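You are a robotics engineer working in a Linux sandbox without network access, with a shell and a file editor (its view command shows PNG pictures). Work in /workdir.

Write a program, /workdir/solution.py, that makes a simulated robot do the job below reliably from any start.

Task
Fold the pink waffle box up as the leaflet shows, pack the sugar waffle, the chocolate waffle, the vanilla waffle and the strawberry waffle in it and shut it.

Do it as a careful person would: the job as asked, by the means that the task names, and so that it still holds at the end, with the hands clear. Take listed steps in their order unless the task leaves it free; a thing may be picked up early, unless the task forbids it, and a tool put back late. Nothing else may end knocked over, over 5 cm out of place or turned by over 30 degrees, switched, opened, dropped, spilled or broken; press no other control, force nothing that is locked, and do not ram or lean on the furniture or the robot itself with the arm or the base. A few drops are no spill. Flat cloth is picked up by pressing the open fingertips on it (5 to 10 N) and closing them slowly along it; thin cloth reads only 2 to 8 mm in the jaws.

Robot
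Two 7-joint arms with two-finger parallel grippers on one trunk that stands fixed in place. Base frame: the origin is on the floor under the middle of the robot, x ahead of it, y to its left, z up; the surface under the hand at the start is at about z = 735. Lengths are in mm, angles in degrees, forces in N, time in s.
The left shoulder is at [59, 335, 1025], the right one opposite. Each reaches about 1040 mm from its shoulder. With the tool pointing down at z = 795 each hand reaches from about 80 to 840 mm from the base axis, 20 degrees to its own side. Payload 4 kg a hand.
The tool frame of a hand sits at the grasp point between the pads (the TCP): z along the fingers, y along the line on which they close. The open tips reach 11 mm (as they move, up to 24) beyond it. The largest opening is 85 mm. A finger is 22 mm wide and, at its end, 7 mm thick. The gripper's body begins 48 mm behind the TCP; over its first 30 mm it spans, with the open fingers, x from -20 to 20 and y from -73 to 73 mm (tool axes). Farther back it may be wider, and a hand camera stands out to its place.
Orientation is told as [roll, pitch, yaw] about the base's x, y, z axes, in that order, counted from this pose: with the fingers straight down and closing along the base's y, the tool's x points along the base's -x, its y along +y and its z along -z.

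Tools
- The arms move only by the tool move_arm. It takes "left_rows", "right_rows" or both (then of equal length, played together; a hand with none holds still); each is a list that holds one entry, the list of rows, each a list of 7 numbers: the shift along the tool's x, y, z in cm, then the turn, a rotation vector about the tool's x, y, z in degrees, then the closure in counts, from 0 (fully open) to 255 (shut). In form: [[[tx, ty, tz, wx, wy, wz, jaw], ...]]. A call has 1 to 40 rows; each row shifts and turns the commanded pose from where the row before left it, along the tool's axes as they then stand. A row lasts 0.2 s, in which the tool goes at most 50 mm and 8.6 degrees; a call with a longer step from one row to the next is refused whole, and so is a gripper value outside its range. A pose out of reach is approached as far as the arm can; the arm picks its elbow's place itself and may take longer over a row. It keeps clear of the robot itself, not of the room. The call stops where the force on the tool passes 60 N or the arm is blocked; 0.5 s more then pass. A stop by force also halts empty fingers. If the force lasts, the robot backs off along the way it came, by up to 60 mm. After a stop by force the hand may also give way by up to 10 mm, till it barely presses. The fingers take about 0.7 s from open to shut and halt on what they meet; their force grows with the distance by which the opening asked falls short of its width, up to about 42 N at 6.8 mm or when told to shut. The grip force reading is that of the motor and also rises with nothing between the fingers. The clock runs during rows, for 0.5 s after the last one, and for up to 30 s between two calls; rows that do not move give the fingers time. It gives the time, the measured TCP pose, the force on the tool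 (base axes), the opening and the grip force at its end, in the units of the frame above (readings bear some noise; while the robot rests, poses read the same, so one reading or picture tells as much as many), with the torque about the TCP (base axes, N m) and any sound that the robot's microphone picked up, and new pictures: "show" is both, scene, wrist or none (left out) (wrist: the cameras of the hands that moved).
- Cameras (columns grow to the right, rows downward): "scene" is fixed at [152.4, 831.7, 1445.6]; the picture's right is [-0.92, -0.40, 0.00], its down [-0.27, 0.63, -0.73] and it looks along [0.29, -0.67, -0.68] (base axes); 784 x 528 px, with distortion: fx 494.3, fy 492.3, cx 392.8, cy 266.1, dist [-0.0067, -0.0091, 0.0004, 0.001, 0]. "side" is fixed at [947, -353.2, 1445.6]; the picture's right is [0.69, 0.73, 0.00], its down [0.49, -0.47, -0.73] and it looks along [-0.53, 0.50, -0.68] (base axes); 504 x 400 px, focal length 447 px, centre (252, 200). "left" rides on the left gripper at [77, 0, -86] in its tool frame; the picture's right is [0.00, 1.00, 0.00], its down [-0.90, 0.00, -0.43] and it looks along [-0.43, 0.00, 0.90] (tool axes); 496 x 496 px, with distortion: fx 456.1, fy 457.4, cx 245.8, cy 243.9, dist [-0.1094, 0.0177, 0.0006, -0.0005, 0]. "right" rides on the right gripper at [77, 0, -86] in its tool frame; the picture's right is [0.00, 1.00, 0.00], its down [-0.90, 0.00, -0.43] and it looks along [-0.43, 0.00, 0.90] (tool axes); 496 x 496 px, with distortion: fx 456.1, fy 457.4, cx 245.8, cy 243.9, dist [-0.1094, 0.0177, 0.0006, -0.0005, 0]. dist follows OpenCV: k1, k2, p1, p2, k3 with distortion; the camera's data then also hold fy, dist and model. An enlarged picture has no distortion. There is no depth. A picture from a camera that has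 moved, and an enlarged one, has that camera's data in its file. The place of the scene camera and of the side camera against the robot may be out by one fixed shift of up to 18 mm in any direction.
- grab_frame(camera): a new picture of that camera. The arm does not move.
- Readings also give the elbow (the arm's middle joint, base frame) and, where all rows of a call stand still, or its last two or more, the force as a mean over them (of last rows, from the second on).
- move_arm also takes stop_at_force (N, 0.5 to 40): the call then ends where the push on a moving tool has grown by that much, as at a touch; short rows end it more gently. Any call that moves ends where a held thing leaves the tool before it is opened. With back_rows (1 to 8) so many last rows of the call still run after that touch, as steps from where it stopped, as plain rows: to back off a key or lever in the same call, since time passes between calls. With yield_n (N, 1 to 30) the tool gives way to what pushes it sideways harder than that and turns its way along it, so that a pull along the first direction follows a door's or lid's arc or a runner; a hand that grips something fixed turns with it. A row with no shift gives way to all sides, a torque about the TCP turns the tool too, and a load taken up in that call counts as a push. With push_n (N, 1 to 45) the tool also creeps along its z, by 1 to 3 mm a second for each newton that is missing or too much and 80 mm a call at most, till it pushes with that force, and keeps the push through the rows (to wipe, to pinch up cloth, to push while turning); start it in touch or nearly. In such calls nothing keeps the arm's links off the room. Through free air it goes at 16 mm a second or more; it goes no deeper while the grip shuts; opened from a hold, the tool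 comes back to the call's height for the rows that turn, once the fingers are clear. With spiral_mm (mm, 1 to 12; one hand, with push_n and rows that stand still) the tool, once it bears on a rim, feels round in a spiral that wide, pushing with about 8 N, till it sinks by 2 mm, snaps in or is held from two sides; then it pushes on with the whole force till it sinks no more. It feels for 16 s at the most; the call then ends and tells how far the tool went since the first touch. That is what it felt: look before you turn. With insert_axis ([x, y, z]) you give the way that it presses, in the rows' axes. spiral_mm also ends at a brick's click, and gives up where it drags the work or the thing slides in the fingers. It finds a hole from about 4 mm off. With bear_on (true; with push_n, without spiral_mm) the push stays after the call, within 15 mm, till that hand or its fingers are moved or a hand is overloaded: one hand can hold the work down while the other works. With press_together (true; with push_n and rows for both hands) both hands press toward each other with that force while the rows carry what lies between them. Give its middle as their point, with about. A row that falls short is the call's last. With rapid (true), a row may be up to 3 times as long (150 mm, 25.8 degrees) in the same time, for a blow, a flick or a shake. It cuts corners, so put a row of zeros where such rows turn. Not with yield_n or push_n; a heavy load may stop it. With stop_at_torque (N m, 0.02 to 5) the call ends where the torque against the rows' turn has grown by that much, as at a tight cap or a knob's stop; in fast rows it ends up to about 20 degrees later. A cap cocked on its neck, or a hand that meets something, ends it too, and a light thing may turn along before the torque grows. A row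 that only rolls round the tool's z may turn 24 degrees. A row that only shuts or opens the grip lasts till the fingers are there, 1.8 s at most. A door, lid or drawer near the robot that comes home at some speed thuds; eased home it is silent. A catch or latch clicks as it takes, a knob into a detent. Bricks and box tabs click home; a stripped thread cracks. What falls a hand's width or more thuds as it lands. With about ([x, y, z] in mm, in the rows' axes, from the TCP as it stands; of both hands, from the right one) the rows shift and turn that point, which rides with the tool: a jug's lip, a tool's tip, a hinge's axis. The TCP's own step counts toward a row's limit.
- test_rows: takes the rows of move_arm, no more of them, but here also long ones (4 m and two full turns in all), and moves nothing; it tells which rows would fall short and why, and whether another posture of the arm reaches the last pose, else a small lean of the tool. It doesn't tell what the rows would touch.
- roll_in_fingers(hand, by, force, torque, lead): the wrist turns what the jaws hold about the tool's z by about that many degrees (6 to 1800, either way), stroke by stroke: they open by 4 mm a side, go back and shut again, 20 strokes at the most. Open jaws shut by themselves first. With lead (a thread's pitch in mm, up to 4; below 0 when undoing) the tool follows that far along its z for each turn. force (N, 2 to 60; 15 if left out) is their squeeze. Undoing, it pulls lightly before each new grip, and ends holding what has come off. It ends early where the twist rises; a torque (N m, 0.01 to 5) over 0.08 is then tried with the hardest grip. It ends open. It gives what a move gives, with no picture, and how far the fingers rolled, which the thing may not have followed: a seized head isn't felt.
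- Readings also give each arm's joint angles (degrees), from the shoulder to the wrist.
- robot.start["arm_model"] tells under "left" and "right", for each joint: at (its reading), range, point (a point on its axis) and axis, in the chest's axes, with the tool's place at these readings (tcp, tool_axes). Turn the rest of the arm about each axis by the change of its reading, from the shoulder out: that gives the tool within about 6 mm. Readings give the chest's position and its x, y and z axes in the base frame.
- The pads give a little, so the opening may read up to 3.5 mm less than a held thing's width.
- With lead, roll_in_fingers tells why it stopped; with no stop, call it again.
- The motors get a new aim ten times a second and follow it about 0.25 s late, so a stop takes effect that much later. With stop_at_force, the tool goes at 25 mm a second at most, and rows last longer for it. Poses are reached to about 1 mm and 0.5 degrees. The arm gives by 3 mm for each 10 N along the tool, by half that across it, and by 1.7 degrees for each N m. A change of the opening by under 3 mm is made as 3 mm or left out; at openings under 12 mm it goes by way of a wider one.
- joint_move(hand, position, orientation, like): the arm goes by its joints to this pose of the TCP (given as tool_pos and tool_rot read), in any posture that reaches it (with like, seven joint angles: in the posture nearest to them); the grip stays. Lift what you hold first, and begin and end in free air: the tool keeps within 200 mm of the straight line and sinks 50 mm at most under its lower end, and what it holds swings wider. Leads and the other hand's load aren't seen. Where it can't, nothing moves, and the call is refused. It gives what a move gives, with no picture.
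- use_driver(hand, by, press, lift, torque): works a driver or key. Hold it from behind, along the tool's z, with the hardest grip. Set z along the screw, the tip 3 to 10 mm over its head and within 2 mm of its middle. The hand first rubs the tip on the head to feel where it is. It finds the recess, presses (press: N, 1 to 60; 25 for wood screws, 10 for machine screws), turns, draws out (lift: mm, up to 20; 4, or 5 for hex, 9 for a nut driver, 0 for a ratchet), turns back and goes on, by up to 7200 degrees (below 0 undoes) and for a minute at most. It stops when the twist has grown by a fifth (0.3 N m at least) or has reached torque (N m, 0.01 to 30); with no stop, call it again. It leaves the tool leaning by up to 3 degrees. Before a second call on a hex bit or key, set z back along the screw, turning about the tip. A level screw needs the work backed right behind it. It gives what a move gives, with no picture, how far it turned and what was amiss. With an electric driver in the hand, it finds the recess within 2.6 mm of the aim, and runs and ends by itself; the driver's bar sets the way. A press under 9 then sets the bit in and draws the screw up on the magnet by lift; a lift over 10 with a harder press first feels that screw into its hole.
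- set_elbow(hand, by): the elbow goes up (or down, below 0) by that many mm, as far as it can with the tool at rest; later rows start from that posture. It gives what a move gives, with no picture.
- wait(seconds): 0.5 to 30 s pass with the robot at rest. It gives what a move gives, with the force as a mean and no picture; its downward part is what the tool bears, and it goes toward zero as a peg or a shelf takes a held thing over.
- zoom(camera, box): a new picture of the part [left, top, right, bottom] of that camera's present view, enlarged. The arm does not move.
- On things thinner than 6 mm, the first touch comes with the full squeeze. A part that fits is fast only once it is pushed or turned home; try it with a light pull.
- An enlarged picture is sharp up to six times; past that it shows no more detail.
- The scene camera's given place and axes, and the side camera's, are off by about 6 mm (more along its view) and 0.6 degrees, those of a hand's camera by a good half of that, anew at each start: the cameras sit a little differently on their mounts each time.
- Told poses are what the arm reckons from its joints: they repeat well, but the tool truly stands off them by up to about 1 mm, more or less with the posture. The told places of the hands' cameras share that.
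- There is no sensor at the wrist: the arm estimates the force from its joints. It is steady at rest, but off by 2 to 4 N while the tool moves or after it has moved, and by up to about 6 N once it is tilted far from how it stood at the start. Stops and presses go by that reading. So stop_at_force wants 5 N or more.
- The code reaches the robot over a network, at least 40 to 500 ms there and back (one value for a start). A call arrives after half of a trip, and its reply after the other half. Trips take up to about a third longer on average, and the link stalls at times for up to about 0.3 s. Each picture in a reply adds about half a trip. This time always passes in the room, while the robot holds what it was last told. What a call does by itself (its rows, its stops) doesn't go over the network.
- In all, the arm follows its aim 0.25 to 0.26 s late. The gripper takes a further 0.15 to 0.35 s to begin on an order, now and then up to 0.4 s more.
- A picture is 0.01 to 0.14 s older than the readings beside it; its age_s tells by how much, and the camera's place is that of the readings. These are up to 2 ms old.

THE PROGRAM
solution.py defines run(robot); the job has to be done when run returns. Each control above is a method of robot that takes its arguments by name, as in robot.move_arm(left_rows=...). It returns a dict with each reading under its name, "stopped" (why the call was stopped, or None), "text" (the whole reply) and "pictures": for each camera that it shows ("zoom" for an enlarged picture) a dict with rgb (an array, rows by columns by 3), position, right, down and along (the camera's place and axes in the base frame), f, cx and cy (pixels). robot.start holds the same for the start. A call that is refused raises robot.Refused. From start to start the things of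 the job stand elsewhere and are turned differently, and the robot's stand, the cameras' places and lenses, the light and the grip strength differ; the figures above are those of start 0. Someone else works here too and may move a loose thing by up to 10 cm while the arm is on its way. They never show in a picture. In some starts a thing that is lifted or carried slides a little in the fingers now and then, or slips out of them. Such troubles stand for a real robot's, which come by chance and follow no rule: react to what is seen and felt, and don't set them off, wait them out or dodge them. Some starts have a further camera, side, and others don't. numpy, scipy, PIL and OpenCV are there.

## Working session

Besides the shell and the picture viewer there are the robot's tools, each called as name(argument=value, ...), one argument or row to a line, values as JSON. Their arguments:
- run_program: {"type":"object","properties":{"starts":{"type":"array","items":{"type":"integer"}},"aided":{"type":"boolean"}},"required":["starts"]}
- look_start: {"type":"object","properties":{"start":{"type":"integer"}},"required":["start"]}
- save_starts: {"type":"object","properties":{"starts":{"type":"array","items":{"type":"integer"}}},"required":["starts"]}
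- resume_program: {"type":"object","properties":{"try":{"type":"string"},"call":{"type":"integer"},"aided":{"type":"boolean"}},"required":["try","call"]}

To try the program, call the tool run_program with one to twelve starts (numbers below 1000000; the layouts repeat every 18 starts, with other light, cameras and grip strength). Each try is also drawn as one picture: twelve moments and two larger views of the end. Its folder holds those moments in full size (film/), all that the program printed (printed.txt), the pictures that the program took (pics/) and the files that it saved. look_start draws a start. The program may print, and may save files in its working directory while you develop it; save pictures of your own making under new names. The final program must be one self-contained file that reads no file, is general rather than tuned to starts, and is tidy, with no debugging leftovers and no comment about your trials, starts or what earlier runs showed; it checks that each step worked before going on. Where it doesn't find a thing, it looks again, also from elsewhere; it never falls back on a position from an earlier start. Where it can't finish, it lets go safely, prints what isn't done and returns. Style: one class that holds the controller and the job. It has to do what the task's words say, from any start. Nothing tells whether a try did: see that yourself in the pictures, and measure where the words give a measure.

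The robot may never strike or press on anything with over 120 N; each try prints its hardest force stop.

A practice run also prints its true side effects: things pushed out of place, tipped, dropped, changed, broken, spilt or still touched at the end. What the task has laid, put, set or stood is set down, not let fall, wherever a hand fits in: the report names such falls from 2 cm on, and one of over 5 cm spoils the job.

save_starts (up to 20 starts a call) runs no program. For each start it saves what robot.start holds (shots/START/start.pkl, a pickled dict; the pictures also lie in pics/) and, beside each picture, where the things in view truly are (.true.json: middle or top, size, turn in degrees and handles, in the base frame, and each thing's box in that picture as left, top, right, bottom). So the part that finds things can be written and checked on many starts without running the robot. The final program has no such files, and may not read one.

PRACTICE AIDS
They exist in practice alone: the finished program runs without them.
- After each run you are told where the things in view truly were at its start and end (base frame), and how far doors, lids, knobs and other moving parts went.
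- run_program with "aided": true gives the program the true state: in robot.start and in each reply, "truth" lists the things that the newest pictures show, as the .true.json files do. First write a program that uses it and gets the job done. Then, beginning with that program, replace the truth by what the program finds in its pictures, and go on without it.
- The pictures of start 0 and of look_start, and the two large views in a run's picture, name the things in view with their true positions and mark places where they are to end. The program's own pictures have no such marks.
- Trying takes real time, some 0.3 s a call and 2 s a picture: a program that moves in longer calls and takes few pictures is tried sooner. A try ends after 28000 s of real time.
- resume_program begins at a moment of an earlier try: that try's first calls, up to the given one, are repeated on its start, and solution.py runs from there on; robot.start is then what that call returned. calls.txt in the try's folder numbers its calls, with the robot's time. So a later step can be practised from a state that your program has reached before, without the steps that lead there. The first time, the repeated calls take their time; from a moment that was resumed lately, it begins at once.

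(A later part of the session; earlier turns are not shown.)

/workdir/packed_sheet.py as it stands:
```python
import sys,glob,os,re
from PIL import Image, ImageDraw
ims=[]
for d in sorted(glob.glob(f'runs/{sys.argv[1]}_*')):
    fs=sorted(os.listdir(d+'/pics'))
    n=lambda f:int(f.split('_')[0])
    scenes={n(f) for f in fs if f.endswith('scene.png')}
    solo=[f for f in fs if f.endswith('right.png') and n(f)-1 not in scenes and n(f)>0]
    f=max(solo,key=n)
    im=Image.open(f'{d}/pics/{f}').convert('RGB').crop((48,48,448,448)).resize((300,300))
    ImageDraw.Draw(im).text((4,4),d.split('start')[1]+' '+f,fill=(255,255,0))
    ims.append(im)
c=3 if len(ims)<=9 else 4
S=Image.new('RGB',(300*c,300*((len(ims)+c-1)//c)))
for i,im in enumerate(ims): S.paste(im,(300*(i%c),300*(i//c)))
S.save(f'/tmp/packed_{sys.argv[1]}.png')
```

run_program(
  starts=[6012,6013,6014,6015,6016,6017,6018,6019,6020],
)

```text
start 6012: the program ran to its end; ended at 802 s after 448 calls; force stops 0; side effects: none; picture: runs/104_start6012/film.png
truly, at the start (base frame, mm): pink waffle box middle [414.0, 246.0, 736.0], turned -14.0 degrees; sugar waffle middle [491.0, -229.0, 749.0], turned -38.0 degrees; pink waffle box inside top [414.0, 248.0, 737.0], turned -14.0 degrees; chocolate waffle middle [540.0, -171.0, 749.0], turned -43.0 degrees; vanilla waffle middle [404.0, -156.0, 749.0], turned -41.0 degrees; strawberry waffle middle [452.0, -98.0, 749.0], turned -37.0 degrees; waffle tray middle [472.0, -164.0, 741.0], turned -130.0 degrees; pink waffle box right side middle [541.0, 214.0, 736.0], turned to 0.0 degrees (shut 90.0, open 0.0); pink waffle box right back ear middle [567.0, 320.0, 736.0], turned to 0.0 degrees (shut 90.0, open 0.0); pink waffle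 box back wall middle [441.0, 353.0, 736.0], turned to -0.0 degrees (shut 90.0, open 0.0); pink waffle box right front ear middle [513.0, 106.0, 736.0], turned to -0.0 degrees (shut 90.0, open 0.0); pink waffle box front wall middle [387.0, 140.0, 736.0], turned to -0.0 degrees (shut 90.0, open 0.0); pink waffle box wall top middle [380.0, 113.0, 736.0], turned to -0.0 degrees (shut 90.0, open 0.0); pink waffle box inner wall middle [374.0, 88.0, 736.0], turned to -0.0 degrees (shut 90.0, open 0.0); pink waffle box left side middle [287.0, 278.0, 736.0], turned to 0.0 degrees (shut 90.0, open 0.0); pink waffle box right lid wing middle [585.0, 429.0, 736.0], turned to 0.0 degrees (shut 90.0, open 0.0)
truly, at the end (base frame, mm): pink waffle box middle [487.0, 97.0, 736.0], turned 0.0 degrees; pink waffle box inside top [487.0, 99.0, 737.0], turned 0.0 degrees; pink waffle box wall top middle [488.0, 14.0, 785.0], turned to 84.3 degrees (shut 90.0, open 0.0); pink waffle box front wall middle [488.0, 11.0, 761.0], turned to 89.4 degrees (shut 90.0, open 0.0); pink waffle box inner wall middle [488.0, 18.0, 762.0], turned to 94.8 degrees (shut 90.0, open 0.0); pink waffle box lid flap middle [488.0, 22.0, 758.0], turned to 85.1 degrees (shut 90.0, open 0.0); pink waffle box lid middle [487.0, 104.0, 782.0], turned to 94.6 degrees (shut 90.0, open 0.0); pink waffle box left lid wing middle [386.0, 100.0, 762.0], turned to 91.9 degrees (shut 90.0, open 0.0); pink waffle box right lid wing middle [589.0, 101.0, 762.0], turned to 90.5 degrees (shut 90.0, open 0.0); pink waffle box left side middle [381.0, 97.0, 761.0], turned to 89.6 degrees (shut 90.0, open 0.0); pink waffle box back wall middle [487.0, 184.0, 761.0], turned to 87.6 degrees (shut 90.0, open 0.0); pink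 waffle box right side middle [594.0, 98.0, 761.0], turned to 90.4 degrees (shut 90.0, open 0.0); waffle tray middle [472.0, -164.0, 741.0], turned -130.0 degrees; pink waffle box left back ear middle [407.0, 180.0, 761.0], turned to 89.5 degrees (shut 90.0, open 0.0); waffle box leaflet middle [789.0, 128.0, 868.0], turned -86.0 degrees
truly, parts that move: pink waffle box right side turns from 90 (shut) to 0 (open) degrees: 0 at the start, 0 to 142.4 on the way, 90.4 at the end; pink waffle box right back ear turns from 90 (shut) to 0 (open) degrees: 0 at the start, -13.5 to 148.3 on the way, 89.5 at the end; pink waffle box back wall turns from 90 (shut) to 0 (open) degrees: -0 at the start, -0 to 91 on the way, 87.6 at the end; pink waffle box right front ear turns from 90 (shut) to 0 (open) degrees: -0 at the start, -13.6 to 145.4 on the way, 89.6 at the end; pink waffle box front wall turns from 90 (shut) to 0 (open) degrees: -0 at the start, -0 to 90.7 on the way, 89.4 at the end; pink waffle box wall top turns from 90 (shut) to 0 (open) degrees: -0 at the start, -0 to 98.9 on the way, 84.3 at the end; pink waffle box inner wall turns from 90 (shut) to 0 (open) degrees: -0 at the start, -0 to 108.1 on the way, 94.8 at the end; pink waffle box left side turns from 90 (shut) to 0 (open) degrees: 0 at the start, 0 to 143.8 on the way, 89.6 at the end
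The box is folded, packed and shut.

start 6013: the program ran to its end; ended at 754 s after 467 calls; force stops 0; side effects: none; picture: runs/104_start6013/film.png
truly, at the start (base frame, mm): pink waffle box middle [380.0, 149.0, 736.0], turned -6.0 degrees; sugar waffle middle [392.0, -152.0, 749.0], turned 135.0 degrees; pink waffle box inside top [380.0, 150.0, 737.0], turned -6.0 degrees; chocolate waffle middle [336.0, -204.0, 749.0], turned 130.0 degrees; vanilla waffle middle [470.0, -235.0, 749.0], turned 132.0 degrees; strawberry waffle middle [415.0, -287.0, 749.0], turned 136.0 degrees; pink waffle box right side middle [510.0, 136.0, 736.0], turned to 0.0 degrees (shut 90.0, open 0.0); waffle box leaflet middle [738.0, 118.0, 868.0], turned -92.0 degrees; pink waffle box right front ear middle [498.0, 24.0, 736.0], turned to -0.0 degrees (shut 90.0, open 0.0); pink waffle box right back ear middle [521.0, 244.0, 736.0], turned to 0.0 degrees (shut 90.0, open 0.0); pink waffle box front wall middle [368.0, 39.0, 736.0], turned to -0.0 degrees (shut 90.0, open 0.0); pink waffle box wall top middle [366.0, 13.0, 736.0], turned to -0.0 degrees (shut 90.0, open 0.0); pink waffle box inner wall middle [363.0, -14.0, 736.0], turned to -0.0 degrees (shut 90.0, open 0.0); pink waffle box back wall middle [391.0, 258.0, 736.0], turned to -0.0 degrees (shut 90.0, open 0.0); pink waffle box right lid wing middle [523.0, 354.0, 736.0], turned to 0.0 degrees (shut 90.0, open 0.0); waffle tray middle [403.0, -219.0, 741.0], turned 43.0 degrees
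truly, at the end (base frame, mm): pink waffle box inside top [489.0, 53.0, 737.0], turned 0.0 degrees; pink waffle box wall top middle [489.0, -32.0, 785.0], turned to 84.2 degrees (shut 90.0, open 0.0); pink waffle box front wall middle [489.0, -34.0, 761.0], turned to 89.4 degrees (shut 90.0, open 0.0); pink waffle box inner wall middle [489.0, -28.0, 762.0], turned to 94.9 degrees (shut 90.0, open 0.0); pink waffle box lid flap middle [489.0, -24.0, 758.0], turned to 85.1 degrees (shut 90.0, open 0.0); pink waffle box lid middle [489.0, 58.0, 782.0], turned to 94.7 degrees (shut 90.0, open 0.0); pink waffle box left lid wing middle [387.0, 55.0, 762.0], turned to 92.0 degrees (shut 90.0, open 0.0); pink waffle box right lid wing middle [592.0, 55.0, 762.0], turned to 88.2 degrees (shut 90.0, open 0.0); pink waffle box left side middle [382.0, 51.0, 761.0], turned to 89.6 degrees (shut 90.0, open 0.0); pink waffle box right side middle [595.0, 52.0, 761.0], turned to 90.4 degrees (shut 90.0, open 0.0); pink waffle box back wall middle [488.0, 138.0, 761.0], turned to 87.6 degrees (shut 90.0, open 0.0); waffle tray middle [403.0, -219.0, 741.0], turned 43.0 degrees; waffle box leaflet middle [738.0, 118.0, 868.0], turned -92.0 degrees
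truly, parts that move: pink waffle box right side turns from 90 (shut) to 0 (open) degrees: 0 at the start, 0 to 141.7 on the way, 90.4 at the end; pink waffle box right front ear turns from 90 (shut) to 0 (open) degrees: -0 at the start, -12.2 to 147.7 on the way, 89.6 at the end; pink waffle box right back ear turns from 90 (shut) to 0 (open) degrees: 0 at the start, -12.2 to 146.2 on the way, 89.5 at the end; pink waffle box front wall turns from 90 (shut) to 0 (open) degrees: -0 at the start, -0 to 90.5 on the way, 89.4 at the end; pink waffle box wall top turns from 90 (shut) to 0 (open) degrees: -0 at the start, -0 to 98.9 on the way, 84.2 at the end; pink waffle box inner wall turns from 90 (shut) to 0 (open) degrees: -0 at the start, -0 to 108.4 on the way, 94.9 at the end; pink waffle box back wall turns from 90 (shut) to 0 (open) degrees: -0 at the start, -0 to 91.1 on the way, 87.6 at the end; pink waffle box right lid wing turns from 90 (shut) to 0 (open) degrees: 0 at the start, 0 to 150.1 on the way, 88.2 at the end
Trying again: the waffle is not where it should be.
The box is folded, packed and shut.

start 6014: the program ran to its end; ended at 846 s after 502 calls; force stops 0; side effects: none; picture: runs/104_start6014/film.png
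truly, at the start (base frame, mm): pink waffle box middle [400.0, 254.0, 736.0], turned 9.0 degrees; sugar waffle middle [446.0, -116.0, 749.0], turned 158.0 degrees; pink waffle box inside top [400.0, 255.0, 737.0], turned 9.0 degrees; chocolate waffle middle [415.0, -185.0, 749.0], turned 153.0 degrees; vanilla waffle middle [551.0, -163.0, 749.0], turned 155.0 degrees; strawberry waffle middle [520.0, -232.0, 749.0], turned 159.0 degrees; waffle tray middle [483.0, -174.0, 741.0], turned 66.0 degrees; pink waffle box right side middle [529.0, 274.0, 736.0], turned to 0.0 degrees (shut 90.0, open 0.0); pink waffle box right front ear middle [547.0, 164.0, 736.0], turned to -0.0 degrees (shut 90.0, open 0.0); pink waffle box front wall middle [418.0, 145.0, 736.0], turned to -0.0 degrees (shut 90.0, open 0.0); pink waffle box wall top middle [422.0, 118.0, 736.0], turned to -0.0 degrees (shut 90.0, open 0.0); pink waffle box inner wall middle [426.0, 92.0, 736.0], turned to -0.0 degrees (shut 90.0, open 0.0); pink waffle box right back ear middle [511.0, 382.0, 736.0], turned to 0.0 degrees (shut 90.0, open 0.0); pink waffle box back wall middle [383.0, 362.0, 736.0], turned to -0.0 degrees (shut 90.0, open 0.0); waffle box leaflet middle [783.0, 182.0, 868.0], turned -90.0 degrees; pink waffle box left side middle [271.0, 233.0, 736.0], turned to 0.0 degrees (shut 90.0, open 0.0)
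truly, at the end (base frame, mm): pink waffle box middle [491.0, 72.0, 736.0], turned 0.0 degrees; pink waffle box inside top [491.0, 74.0, 737.0], turned 0.0 degrees; pink waffle box wall top middle [491.0, -11.0, 785.0], turned to 84.7 degrees (shut 90.0, open 0.0); pink waffle box front wall middle [491.0, -14.0, 761.0], turned to 89.4 degrees (shut 90.0, open 0.0); pink waffle box inner wall middle [491.0, -7.0, 761.0], turned to 94.4 degrees (shut 90.0, open 0.0); pink waffle box lid flap middle [491.0, -3.0, 758.0], turned to 85.1 degrees (shut 90.0, open 0.0); pink waffle box lid middle [491.0, 79.0, 782.0], turned to 94.7 degrees (shut 90.0, open 0.0); pink waffle box right lid wing middle [593.0, 76.0, 762.0], turned to 89.9 degrees (shut 90.0, open 0.0); pink waffle box left lid wing middle [389.0, 76.0, 762.0], turned to 90.5 degrees (shut 90.0, open 0.0); pink waffle box right side middle [597.0, 73.0, 761.0], turned to 90.2 degrees (shut 90.0, open 0.0); pink waffle box left side middle [384.0, 72.0, 761.0], turned to 89.6 degrees (shut 90.0, open 0.0); waffle tray middle [483.0, -174.0, 741.0], turned 66.0 degrees; pink waffle box back wall middle [490.0, 159.0, 761.0], turned to 87.6 degrees (shut 90.0, open 0.0); waffle box leaflet middle [783.0, 182.0, 868.0], turned -90.0 degrees
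truly, parts that move: pink waffle box right side turns from 90 (shut) to 0 (open) degrees: 0 at the start, 0 to 142 on the way, 90.2 at the end; pink waffle box right front ear turns from 90 (shut) to 0 (open) degrees: -0 at the start, -0.6 to 147.3 on the way, 89.6 at the end; pink waffle box front wall turns from 90 (shut) to 0 (open) degrees: -0 at the start, -0 to 90.7 on the way, 89.4 at the end; pink waffle box wall top turns from 90 (shut) to 0 (open) degrees: -0 at the start, -0 to 99.4 on the way, 84.7 at the end; pink waffle box inner wall turns from 90 (shut) to 0 (open) degrees: -0 at the start, -0 to 108.1 on the way, 94.4 at the end; pink waffle box right back ear turns from 90 (shut) to 0 (open) degrees: 0 at the start, -12.7 to 148.6 on the way, 89.5 at the end; pink waffle box back wall turns from 90 (shut) to 0 (open) degrees: -0 at the start, -0 to 91.1 on the way, 87.6 at the end; pink waffle box left side turns from 90 (shut) to 0 (open) degrees: 0 at the start, 0 to 141.3 on the way, 89.6 at the end
Trying again: a waffle has slipped out of the fingers.
Trying again: the waffle is not where it should be.
The box is folded, packed and shut.

start 6015: the program ran to its end; ended at 817 s after 475 calls; force stops 0; side effects: none; picture: runs/104_start6015/film.png
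truly, at the start (base frame, mm): pink waffle box middle [447.0, 351.0, 736.0], turned 9.0 degrees; sugar waffle middle [344.0, -9.0, 749.0], turned 174.0 degrees; pink waffle box inside top [447.0, 352.0, 737.0], turned 9.0 degrees; chocolate waffle middle [333.0, -84.0, 749.0], turned 169.0 degrees; vanilla waffle middle [457.0, -24.0, 749.0], turned 171.0 degrees; strawberry waffle middle [446.0, -100.0, 749.0], turned 175.0 degrees; waffle tray middle [395.0, -54.0, 741.0], turned 82.0 degrees; pink waffle box right side middle [576.0, 371.0, 736.0], turned to 0.0 degrees (shut 90.0, open 0.0); pink waffle box right front ear middle [593.0, 260.0, 736.0], turned to -0.0 degrees (shut 90.0, open 0.0); waffle box leaflet middle [792.0, 296.0, 868.0], turned -91.0 degrees; pink waffle box right back ear middle [559.0, 479.0, 736.0], turned to 0.0 degrees (shut 90.0, open 0.0); pink waffle box front wall middle [464.0, 242.0, 736.0], turned to -0.0 degrees (shut 90.0, open 0.0); pink waffle box wall top middle [468.0, 215.0, 736.0], turned to -0.0 degrees (shut 90.0, open 0.0); pink waffle box back wall middle [430.0, 460.0, 736.0], turned to -0.0 degrees (shut 90.0, open 0.0); pink waffle box inner wall middle [472.0, 189.0, 736.0], turned to -0.0 degrees (shut 90.0, open 0.0); pink waffle box right lid wing middle [533.0, 586.0, 736.0], turned to 0.0 degrees (shut 90.0, open 0.0)
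truly, at the end (base frame, mm): pink waffle box middle [470.0, 137.0, 736.0], turned -3.0 degrees; pink waffle box inside top [470.0, 138.0, 737.0], turned -3.0 degrees; pink waffle box wall top middle [466.0, 54.0, 785.0], turned to 85.5 degrees (shut 90.0, open 0.0); pink waffle box front wall middle [466.0, 51.0, 761.0], turned to 89.4 degrees (shut 90.0, open 0.0); pink waffle box inner wall middle [466.0, 57.0, 761.0], turned to 93.6 degrees (shut 90.0, open 0.0); pink waffle box lid flap middle [466.0, 61.0, 758.0], turned to 85.1 degrees (shut 90.0, open 0.0); pink waffle box lid middle [470.0, 143.0, 782.0], turned to 94.7 degrees (shut 90.0, open 0.0); waffle tray middle [395.0, -54.0, 741.0], turned 82.0 degrees; pink waffle box right lid wing middle [573.0, 135.0, 762.0], turned to 89.2 degrees (shut 90.0, open 0.0); pink waffle box left lid wing middle [368.0, 145.0, 762.0], turned to 91.0 degrees (shut 90.0, open 0.0); pink waffle box right side middle [576.0, 131.0, 761.0], turned to 90.0 degrees (shut 90.0, open 0.0); pink waffle box left side middle [364.0, 142.0, 761.0], turned to 89.6 degrees (shut 90.0, open 0.0); pink waffle box back wall middle [474.0, 223.0, 761.0], turned to 87.6 degrees (shut 90.0, open 0.0); pink waffle box left back ear middle [394.0, 223.0, 761.0], turned to 89.5 degrees (shut 90.0, open 0.0); waffle box leaflet middle [792.0, 296.0, 868.0], turned -91.0 degrees
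truly, parts that move: pink waffle box right side turns from 90 (shut) to 0 (open) degrees: 0 at the start, 0 to 141.1 on the way, 90 at the end; pink waffle box right front ear turns from 90 (shut) to 0 (open) degrees: -0 at the start, -10.9 to 145.9 on the way, 89.6 at the end; pink waffle box right back ear turns from 90 (shut) to 0 (open) degrees: 0 at the start, -10.9 to 147.6 on the way, 89.4 at the end; pink waffle box front wall turns from 90 (shut) to 0 (open) degrees: -0 at the start, -0.1 to 90.9 on the way, 89.4 at the end; pink waffle box wall top turns from 90 (shut) to 0 (open) degrees: -0 at the start, -0 to 99.9 on the way, 85.5 at the end; pink waffle box back wall turns from 90 (shut) to 0 (open) degrees: -0 at the start, -0.1 to 90.7 on the way, 87.6 at the end; pink waffle box inner wall turns from 90 (shut) to 0 (open) degrees: -0 at the start, -0 to 107.4 on the way, 93.6 at the end; pink waffle box right lid wing turns from 90 (shut) to 0 (open) degrees: 0 at the start, 0 to 152.8 on the way, 89.2 at the end
The box is folded, packed and shut.

start 6016: the program ran to its end; ended at 773 s after 448 calls; force stops 0; side effects: none; picture: runs/104_start6016/film.png
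truly, at the start (base frame, mm): pink waffle box middle [415.0, 73.0, 736.0], turned -7.0 degrees; sugar waffle middle [476.0, -308.0, 749.0], turned 18.0 degrees; pink waffle box inside top [416.0, 74.0, 737.0], turned -7.0 degrees; chocolate waffle middle [455.0, -235.0, 749.0], turned 13.0 degrees; vanilla waffle middle [367.0, -339.0, 749.0], turned 15.0 degrees; strawberry waffle middle [346.0, -266.0, 749.0], turned 19.0 degrees; pink waffle box front wall middle [402.0, -36.0, 736.0], turned to -0.0 degrees (shut 90.0, open 0.0); pink waffle box wall top middle [399.0, -63.0, 736.0], turned to -0.0 degrees (shut 90.0, open 0.0); pink waffle box left side middle [286.0, 89.0, 736.0], turned to 0.0 degrees (shut 90.0, open 0.0); waffle tray middle [411.0, -287.0, 741.0], turned -74.0 degrees; pink waffle box left front ear middle [272.0, -22.0, 736.0], turned to -0.0 degrees (shut 90.0, open 0.0); pink waffle box inner wall middle [395.0, -90.0, 736.0], turned to -0.0 degrees (shut 90.0, open 0.0); pink waffle box back wall middle [429.0, 182.0, 736.0], turned to -0.0 degrees (shut 90.0, open 0.0); pink waffle box right side middle [545.0, 57.0, 736.0], turned to 0.0 degrees (shut 90.0, open 0.0); pink waffle box right front ear middle [531.0, -54.0, 736.0], turned to -0.0 degrees (shut 90.0, open 0.0); pink waffle box left back ear middle [299.0, 197.0, 736.0], turned to 0.0 degrees (shut 90.0, open 0.0)
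truly, at the end (base frame, mm): pink waffle box inside top [487.0, 44.0, 737.0], turned 0.0 degrees; pink waffle box wall top middle [487.0, -40.0, 785.0], turned to 84.0 degrees (shut 90.0, open 0.0); pink waffle box front wall middle [487.0, -43.0, 761.0], turned to 89.4 degrees (shut 90.0, open 0.0); pink waffle box inner wall middle [487.0, -37.0, 762.0], turned to 95.1 degrees (shut 90.0, open 0.0); pink waffle box lid flap middle [487.0, -33.0, 758.0], turned to 85.1 degrees (shut 90.0, open 0.0); pink waffle box lid middle [487.0, 49.0, 782.0], turned to 94.7 degrees (shut 90.0, open 0.0); pink waffle box left lid wing middle [385.0, 47.0, 762.0], turned to 91.3 degrees (shut 90.0, open 0.0); pink waffle box left side middle [380.0, 43.0, 761.0], turned to 89.6 degrees (shut 90.0, open 0.0); pink waffle box right lid wing middle [589.0, 46.0, 762.0], turned to 88.8 degrees (shut 90.0, open 0.0); pink waffle box back wall middle [487.0, 130.0, 761.0], turned to 87.6 degrees (shut 90.0, open 0.0); pink waffle box right side middle [593.0, 43.0, 761.0], turned to 90.2 degrees (shut 90.0, open 0.0); waffle tray middle [411.0, -287.0, 741.0], turned -74.0 degrees; waffle box leaflet middle [733.0, 135.0, 868.0], turned -93.0 degrees
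truly, parts that move: pink waffle box front wall turns from 90 (shut) to 0 (open) degrees: -0 at the start, -0 to 89.8 on the way, 89.4 at the end; pink waffle box wall top turns from 90 (shut) to 0 (open) degrees: -0 at the start, -0 to 95.3 on the way, 84 at the end; pink waffle box left side turns from 90 (shut) to 0 (open) degrees: 0 at the start, 0 to 141.8 on the way, 89.6 at the end; pink waffle box left front ear turns from 90 (shut) to 0 (open) degrees: -0 at the start, -12.4 to 147.5 on the way, 89.6 at the end; pink waffle box inner wall turns from 90 (shut) to 0 (open) degrees: -0 at the start, -0 to 108 on the way, 95.1 at the end; pink waffle box back wall turns from 90 (shut) to 0 (open) degrees: -0 at the start, -0.1 to 91 on the way, 87.6 at the end; pink waffle box right side turns from 90 (shut) to 0 (open) degrees: 0 at the start, 0 to 141.9 on the way, 90.2 at the end; pink waffle box right front ear turns from 90 (shut) to 0 (open) degrees: -0 at the start, -12.6 to 145.5 on the way, 89.6 at the end
The box is folded, packed and shut.

start 6017: the program ran to its end; ended at 901 s after 499 calls; force stops 0; side effects: none; picture: runs/104_start6017/film.png
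truly, at the start (base frame, mm): pink waffle box middle [349.0, 253.0, 736.0], turned -7.0 degrees; sugar waffle middle [437.0, -159.0, 749.0], turned 56.0 degrees; pink waffle box inside top [350.0, 255.0, 737.0], turned -7.0 degrees; chocolate waffle middle [376.0, -114.0, 749.0], turned 51.0 degrees; vanilla waffle middle [369.0, -251.0, 749.0], turned 53.0 degrees; strawberry waffle middle [308.0, -206.0, 749.0], turned 57.0 degrees; pink waffle box right side middle [479.0, 237.0, 736.0], turned to 0.0 degrees (shut 90.0, open 0.0); pink waffle box right back ear middle [492.0, 345.0, 736.0], turned to 0.0 degrees (shut 90.0, open 0.0); pink waffle box right front ear middle [465.0, 126.0, 736.0], turned to -0.0 degrees (shut 90.0, open 0.0); pink waffle box back wall middle [363.0, 362.0, 736.0], turned to -0.0 degrees (shut 90.0, open 0.0); pink waffle box front wall middle [335.0, 144.0, 736.0], turned to -0.0 degrees (shut 90.0, open 0.0); waffle tray middle [372.0, -182.0, 741.0], turned -36.0 degrees; pink waffle box right lid wing middle [497.0, 455.0, 736.0], turned to 0.0 degrees (shut 90.0, open 0.0); pink waffle box wall top middle [332.0, 117.0, 736.0], turned to -0.0 degrees (shut 90.0, open 0.0); pink waffle box inner wall middle [329.0, 91.0, 736.0], turned to -0.0 degrees (shut 90.0, open 0.0); waffle box leaflet middle [739.0, 102.0, 868.0], turned -87.0 degrees
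truly, at the end (base frame, mm): pink waffle box middle [488.0, 75.0, 736.0], turned 0.0 degrees; pink waffle box inside top [488.0, 76.0, 737.0], turned 0.0 degrees; pink waffle box wall top middle [487.0, -8.0, 785.0], turned to 85.0 degrees (shut 90.0, open 0.0); pink waffle box front wall middle [487.0, -11.0, 761.0], turned to 89.4 degrees (shut 90.0, open 0.0); pink waffle box inner wall middle [487.0, -5.0, 761.0], turned to 94.1 degrees (shut 90.0, open 0.0); pink waffle box lid flap middle [487.0, -1.0, 758.0], turned to 85.2 degrees (shut 90.0, open 0.0); pink waffle box lid middle [488.0, 81.0, 782.0], turned to 94.6 degrees (shut 90.0, open 0.0); pink waffle box right lid wing middle [590.0, 78.0, 762.0], turned to 90.1 degrees (shut 90.0, open 0.0); pink waffle box left lid wing middle [386.0, 80.0, 762.0], turned to 90.7 degrees (shut 90.0, open 0.0); pink waffle box right side middle [594.0, 74.0, 761.0], turned to 89.8 degrees (shut 90.0, open 0.0); pink waffle box left side middle [381.0, 76.0, 761.0], turned to 89.5 degrees (shut 90.0, open 0.0); pink waffle box back wall middle [488.0, 162.0, 761.0], turned to 87.6 degrees (shut 90.0, open 0.0); waffle tray middle [373.0, -182.0, 741.0], turned -36.0 degrees; waffle box leaflet middle [739.0, 102.0, 868.0], turned -87.0 degrees
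truly, parts that move: pink waffle box right side turns from 90 (shut) to 0 (open) degrees: 0 at the start, 0 to 142.4 on the way, 89.8 at the end; pink waffle box right back ear turns from 90 (shut) to 0 (open) degrees: 0 at the start, -13.6 to 147.9 on the way, 89.4 at the end; pink waffle box right front ear turns from 90 (shut) to 0 (open) degrees: -0 at the start, -13.7 to 144.2 on the way, 89.6 at the end; pink waffle box back wall turns from 90 (shut) to 0 (open) degrees: -0 at the start, -0 to 90.7 on the way, 87.6 at the end; pink waffle box front wall turns from 90 (shut) to 0 (open) degrees: -0 at the start, -0 to 90.9 on the way, 89.4 at the end; pink waffle box right lid wing turns from 90 (shut) to 0 (open) degrees: 0 at the start, 0 to 153.5 on the way, 90.1 at the end; pink waffle box wall top turns from 90 (shut) to 0 (open) degrees: -0 at the start, -0 to 99.7 on the way, 85 at the end; pink waffle box inner wall turns from 90 (shut) to 0 (open) degrees: -0 at the start, -0 to 107.5 on the way, 94.1 at the end
The box is folded, packed and shut.

start 6018: the program ran to its end; ended at 732 s after 447 calls; force stops 0; side effects: none; picture: runs/104_start6018/film.png
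truly, at the start (base frame, mm): pink waffle box middle [450.0, 194.0, 736.0], turned -23.0 degrees; sugar waffle middle [549.0, -71.0, 749.0], turned 112.0 degrees; pink waffle box inside top [450.0, 195.0, 737.0], turned -23.0 degrees; chocolate waffle middle [478.0, -97.0, 749.0], turned 107.0 degrees; vanilla waffle middle [589.0, -178.0, 749.0], turned 109.0 degrees; strawberry waffle middle [518.0, -204.0, 749.0], turned 113.0 degrees; pink waffle box back wall middle [493.0, 295.0, 736.0], turned to -0.0 degrees (shut 90.0, open 0.0); pink waffle box right side middle [570.0, 143.0, 736.0], turned to 0.0 degrees (shut 90.0, open 0.0); pink waffle box right back ear middle [613.0, 243.0, 736.0], turned to 0.0 degrees (shut 90.0, open 0.0); pink waffle box front wall middle [407.0, 93.0, 736.0], turned to -0.0 degrees (shut 90.0, open 0.0); pink waffle box left side middle [330.0, 245.0, 736.0], turned to 0.0 degrees (shut 90.0, open 0.0); pink waffle box left back ear middle [373.0, 345.0, 736.0], turned to 0.0 degrees (shut 90.0, open 0.0); pink waffle box lid middle [534.0, 392.0, 736.0], turned to 0.0 degrees (shut 90.0, open 0.0); pink waffle box wall top middle [396.0, 68.0, 736.0], turned to -0.0 degrees (shut 90.0, open 0.0); pink waffle box right front ear middle [526.0, 40.0, 736.0], turned to -0.0 degrees (shut 90.0, open 0.0); pink waffle box right lid wing middle [647.0, 348.0, 736.0], turned to 0.0 degrees (shut 90.0, open 0.0)
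truly, at the end (base frame, mm): pink waffle box inside top [481.0, 125.0, 737.0], turned 0.0 degrees; pink waffle box wall top middle [481.0, 41.0, 785.0], turned to 84.7 degrees (shut 90.0, open 0.0); pink waffle box front wall middle [481.0, 38.0, 761.0], turned to 89.4 degrees (shut 90.0, open 0.0); pink waffle box inner wall middle [481.0, 44.0, 761.0], turned to 94.4 degrees (shut 90.0, open 0.0); pink waffle box lid flap middle [481.0, 48.0, 758.0], turned to 85.1 degrees (shut 90.0, open 0.0); pink waffle box lid middle [481.0, 130.0, 782.0], turned to 94.7 degrees (shut 90.0, open 0.0); pink waffle box left lid wing middle [379.0, 128.0, 762.0], turned to 90.5 degrees (shut 90.0, open 0.0); pink waffle box right lid wing middle [584.0, 127.0, 762.0], turned to 89.4 degrees (shut 90.0, open 0.0); pink waffle box left side middle [375.0, 125.0, 761.0], turned to 89.6 degrees (shut 90.0, open 0.0); pink waffle box right side middle [587.0, 123.0, 761.0], turned to 90.3 degrees (shut 90.0, open 0.0); pink waffle box back wall middle [482.0, 211.0, 761.0], turned to 87.6 degrees (shut 90.0, open 0.0); waffle tray middle [534.0, -138.0, 741.0], turned 20.0 degrees; waffle box leaflet middle [830.0, 238.0, 868.0], turned -94.0 degrees
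truly, parts that move: pink waffle box back wall turns from 90 (shut) to 0 (open) degrees: -0 at the start, -0 to 91.1 on the way, 87.6 at the end; pink waffle box right side turns from 90 (shut) to 0 (open) degrees: 0 at the start, 0 to 141.5 on the way, 90.3 at the end; pink waffle box right back ear turns from 90 (shut) to 0 (open) degrees: 0 at the start, -11.7 to 147.5 on the way, 89.5 at the end; pink waffle box front wall turns from 90 (shut) to 0 (open) degrees: -0 at the start, -0 to 90.7 on the way, 89.4 at the end; pink waffle box left side turns from 90 (shut) to 0 (open) degrees: 0 at the start, 0 to 143.9 on the way, 89.6 at the end; pink waffle box left back ear turns from 90 (shut) to 0 (open) degrees: 0 at the start, -18.6 to 147.1 on the way, 89.5 at the end; pink waffle box lid turns from 90 (shut) to 0 (open) degrees: 0 at the start, -0.8 to 94.7 on the way, 94.7 at the end; pink waffle box wall top turns from 90 (shut) to 0 (open) degrees: -0 at the start, -0 to 98.6 on the way, 84.7 at the end
The box is folded, packed and shut.

start 6019: the program ran to its end; ended at 727 s after 446 calls; force stops 0; side effects: none; picture: runs/104_start6019/film.png
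truly, at the start (base frame, mm): pink waffle box middle [417.0, 228.0, 736.0], turned 9.0 degrees; sugar waffle middle [411.0, -136.0, 749.0], turned 164.0 degrees; pink waffle box inside top [417.0, 229.0, 737.0], turned 9.0 degrees; chocolate waffle middle [388.0, -208.0, 749.0], turned 159.0 degrees; vanilla waffle middle [520.0, -170.0, 749.0], turned 161.0 degrees; strawberry waffle middle [497.0, -242.0, 749.0], turned 165.0 degrees; waffle tray middle [454.0, -189.0, 741.0], turned 72.0 degrees; pink waffle box front wall middle [434.0, 119.0, 736.0], turned to -0.0 degrees (shut 90.0, open 0.0); pink waffle box wall top middle [438.0, 92.0, 736.0], turned to -0.0 degrees (shut 90.0, open 0.0); pink waffle box inner wall middle [442.0, 66.0, 736.0], turned to -0.0 degrees (shut 90.0, open 0.0); pink waffle box right front ear middle [563.0, 137.0, 736.0], turned to -0.0 degrees (shut 90.0, open 0.0); pink waffle box left front ear middle [305.0, 97.0, 736.0], turned to -0.0 degrees (shut 90.0, open 0.0); pink waffle box right side middle [546.0, 247.0, 736.0], turned to 0.0 degrees (shut 90.0, open 0.0); pink waffle box left side middle [288.0, 208.0, 736.0], turned to 0.0 degrees (shut 90.0, open 0.0); pink waffle box back wall middle [400.0, 336.0, 736.0], turned to -0.0 degrees (shut 90.0, open 0.0); pink waffle box right back ear middle [529.0, 355.0, 736.0], turned to 0.0 degrees (shut 90.0, open 0.0)
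truly, at the end (base frame, mm): pink waffle box middle [477.0, 42.0, 736.0], turned 0.0 degrees; pink waffle box inside top [477.0, 44.0, 737.0], turned 0.0 degrees; pink waffle box wall top middle [477.0, -41.0, 785.0], turned to 83.9 degrees (shut 90.0, open 0.0); pink waffle box front wall middle [477.0, -44.0, 761.0], turned to 89.4 degrees (shut 90.0, open 0.0); pink waffle box inner wall middle [477.0, -38.0, 762.0], turned to 95.2 degrees (shut 90.0, open 0.0); pink waffle box lid flap middle [477.0, -34.0, 758.0], turned to 85.1 degrees (shut 90.0, open 0.0); pink waffle box lid middle [476.0, 48.0, 782.0], turned to 94.7 degrees (shut 90.0, open 0.0); waffle tray middle [454.0, -189.0, 741.0], turned 72.0 degrees; pink waffle box left lid wing middle [374.0, 45.0, 762.0], turned to 89.1 degrees (shut 90.0, open 0.0); pink waffle box left side middle [370.0, 42.0, 761.0], turned to 89.6 degrees (shut 90.0, open 0.0); pink waffle box right lid wing middle [579.0, 46.0, 762.0], turned to 89.9 degrees (shut 90.0, open 0.0); pink waffle box right side middle [583.0, 43.0, 761.0], turned to 90.0 degrees (shut 90.0, open 0.0); pink waffle box back wall middle [476.0, 129.0, 761.0], turned to 87.6 degrees (shut 90.0, open 0.0); waffle box leaflet middle [794.0, 197.0, 868.0], turned -77.0 degrees
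truly, parts that move: pink waffle box front wall turns from 90 (shut) to 0 (open) degrees: -0 at the start, -0 to 90.6 on the way, 89.4 at the end; pink waffle box wall top turns from 90 (shut) to 0 (open) degrees: -0 at the start, -0 to 99.8 on the way, 83.9 at the end; pink waffle box inner wall turns from 90 (shut) to 0 (open) degrees: -0 at the start, -0 to 108.6 on the way, 95.2 at the end; pink waffle box right front ear turns from 90 (shut) to 0 (open) degrees: -0 at the start, -13 to 145.2 on the way, 89.6 at the end; pink waffle box left front ear turns from 90 (shut) to 0 (open) degrees: -0 at the start, -13.8 to 147.6 on the way, 89.6 at the end; pink waffle box right side turns from 90 (shut) to 0 (open) degrees: 0 at the start, 0 to 142.1 on the way, 90 at the end; pink waffle box left side turns from 90 (shut) to 0 (open) degrees: 0 at the start, 0 to 142.5 on the way, 89.6 at the end; pink waffle box back wall turns from 90 (shut) to 0 (open) degrees: -0 at the start, -0.1 to 91 on the way, 87.6 at the end
The box is folded, packed and shut.

start 6020: the program ran to its end; ended at 721 s after 447 calls; force stops 0; side effects: none; picture: runs/104_start6020/film.png
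truly, at the start (base frame, mm): pink waffle box middle [407.0, 234.0, 736.0], turned -18.0 degrees; sugar waffle middle [494.0, -220.0, 749.0], turned -43.0 degrees; pink waffle box inside top [408.0, 236.0, 737.0], turned -18.0 degrees; chocolate waffle middle [548.0, -166.0, 749.0], turned -48.0 degrees; vanilla waffle middle [413.0, -140.0, 749.0], turned -46.0 degrees; strawberry waffle middle [467.0, -85.0, 749.0], turned -42.0 degrees; pink waffle box right side middle [531.0, 193.0, 736.0], turned to 0.0 degrees (shut 90.0, open 0.0); pink waffle box right back ear middle [565.0, 297.0, 736.0], turned to 0.0 degrees (shut 90.0, open 0.0); pink waffle box right front ear middle [496.0, 87.0, 736.0], turned to -0.0 degrees (shut 90.0, open 0.0); pink waffle box back wall middle [442.0, 339.0, 736.0], turned to -0.0 degrees (shut 90.0, open 0.0); pink waffle box front wall middle [373.0, 130.0, 736.0], turned to -0.0 degrees (shut 90.0, open 0.0); waffle tray middle [481.0, -153.0, 741.0], turned -135.0 degrees; pink waffle box wall top middle [364.0, 104.0, 736.0], turned to -0.0 degrees (shut 90.0, open 0.0); pink waffle box inner wall middle [356.0, 79.0, 736.0], turned to -0.0 degrees (shut 90.0, open 0.0); pink waffle box right lid wing middle [591.0, 404.0, 736.0], turned to 0.0 degrees (shut 90.0, open 0.0); pink waffle box left side middle [283.0, 275.0, 736.0], turned to 0.0 degrees (shut 90.0, open 0.0)
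truly, at the end (base frame, mm): pink waffle box inside top [481.0, 117.0, 737.0], turned -3.0 degrees; pink waffle box wall top middle [476.0, 33.0, 785.0], turned to 83.9 degrees (shut 90.0, open 0.0); pink waffle box front wall middle [476.0, 30.0, 761.0], turned to 89.4 degrees (shut 90.0, open 0.0); pink waffle box inner wall middle [477.0, 36.0, 762.0], turned to 95.2 degrees (shut 90.0, open 0.0); pink waffle box lid flap middle [477.0, 40.0, 758.0], turned to 85.1 degrees (shut 90.0, open 0.0); pink waffle box lid middle [481.0, 122.0, 782.0], turned to 94.6 degrees (shut 90.0, open 0.0); pink waffle box right lid wing middle [583.0, 113.0, 762.0], turned to 89.5 degrees (shut 90.0, open 0.0); pink waffle box left lid wing middle [380.0, 125.0, 762.0], turned to 92.3 degrees (shut 90.0, open 0.0); pink waffle box right side middle [587.0, 110.0, 761.0], turned to 90.1 degrees (shut 90.0, open 0.0); pink waffle box left side middle [375.0, 121.0, 761.0], turned to 89.6 degrees (shut 90.0, open 0.0); pink waffle box back wall middle [486.0, 202.0, 761.0], turned to 87.6 degrees (shut 90.0, open 0.0); waffle tray middle [480.0, -153.0, 741.0], turned -135.0 degrees; waffle box leaflet middle [787.0, 79.0, 868.0], turned -96.0 degrees
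truly, parts that move: pink waffle box right side turns from 90 (shut) to 0 (open) degrees: 0 at the start, 0 to 140.3 on the way, 90.1 at the end; pink waffle box right back ear turns from 90 (shut) to 0 (open) degrees: 0 at the start, -9.2 to 146.6 on the way, 89.5 at the end; pink waffle box right front ear turns from 90 (shut) to 0 (open) degrees: -0 at the start, -0.5 to 145.5 on the way, 89.6 at the end; pink waffle box back wall turns from 90 (shut) to 0 (open) degrees: -0 at the start, -0.1 to 91.1 on the way, 87.6 at the end; pink waffle box front wall turns from 90 (shut) to 0 (open) degrees: -0 at the start, -0 to 90.7 on the way, 89.4 at the end; pink waffle box wall top turns from 90 (shut) to 0 (open) degrees: -0 at the start, -0 to 99.6 on the way, 83.9 at the end; pink waffle box inner wall turns from 90 (shut) to 0 (open) degrees: -0 at the start, -0 to 108.3 on the way, 95.2 at the end; pink waffle box right lid wing turns from 90 (shut) to 0 (open) degrees: 0 at the start, 0 to 152.1 on the way, 89.5 at the end
The box is folded, packed and shut.
```

```bash
cd /workdir && cmp solution.py final_v10.py && python3 packed_sheet.py 104
```

```text
(no output)
```

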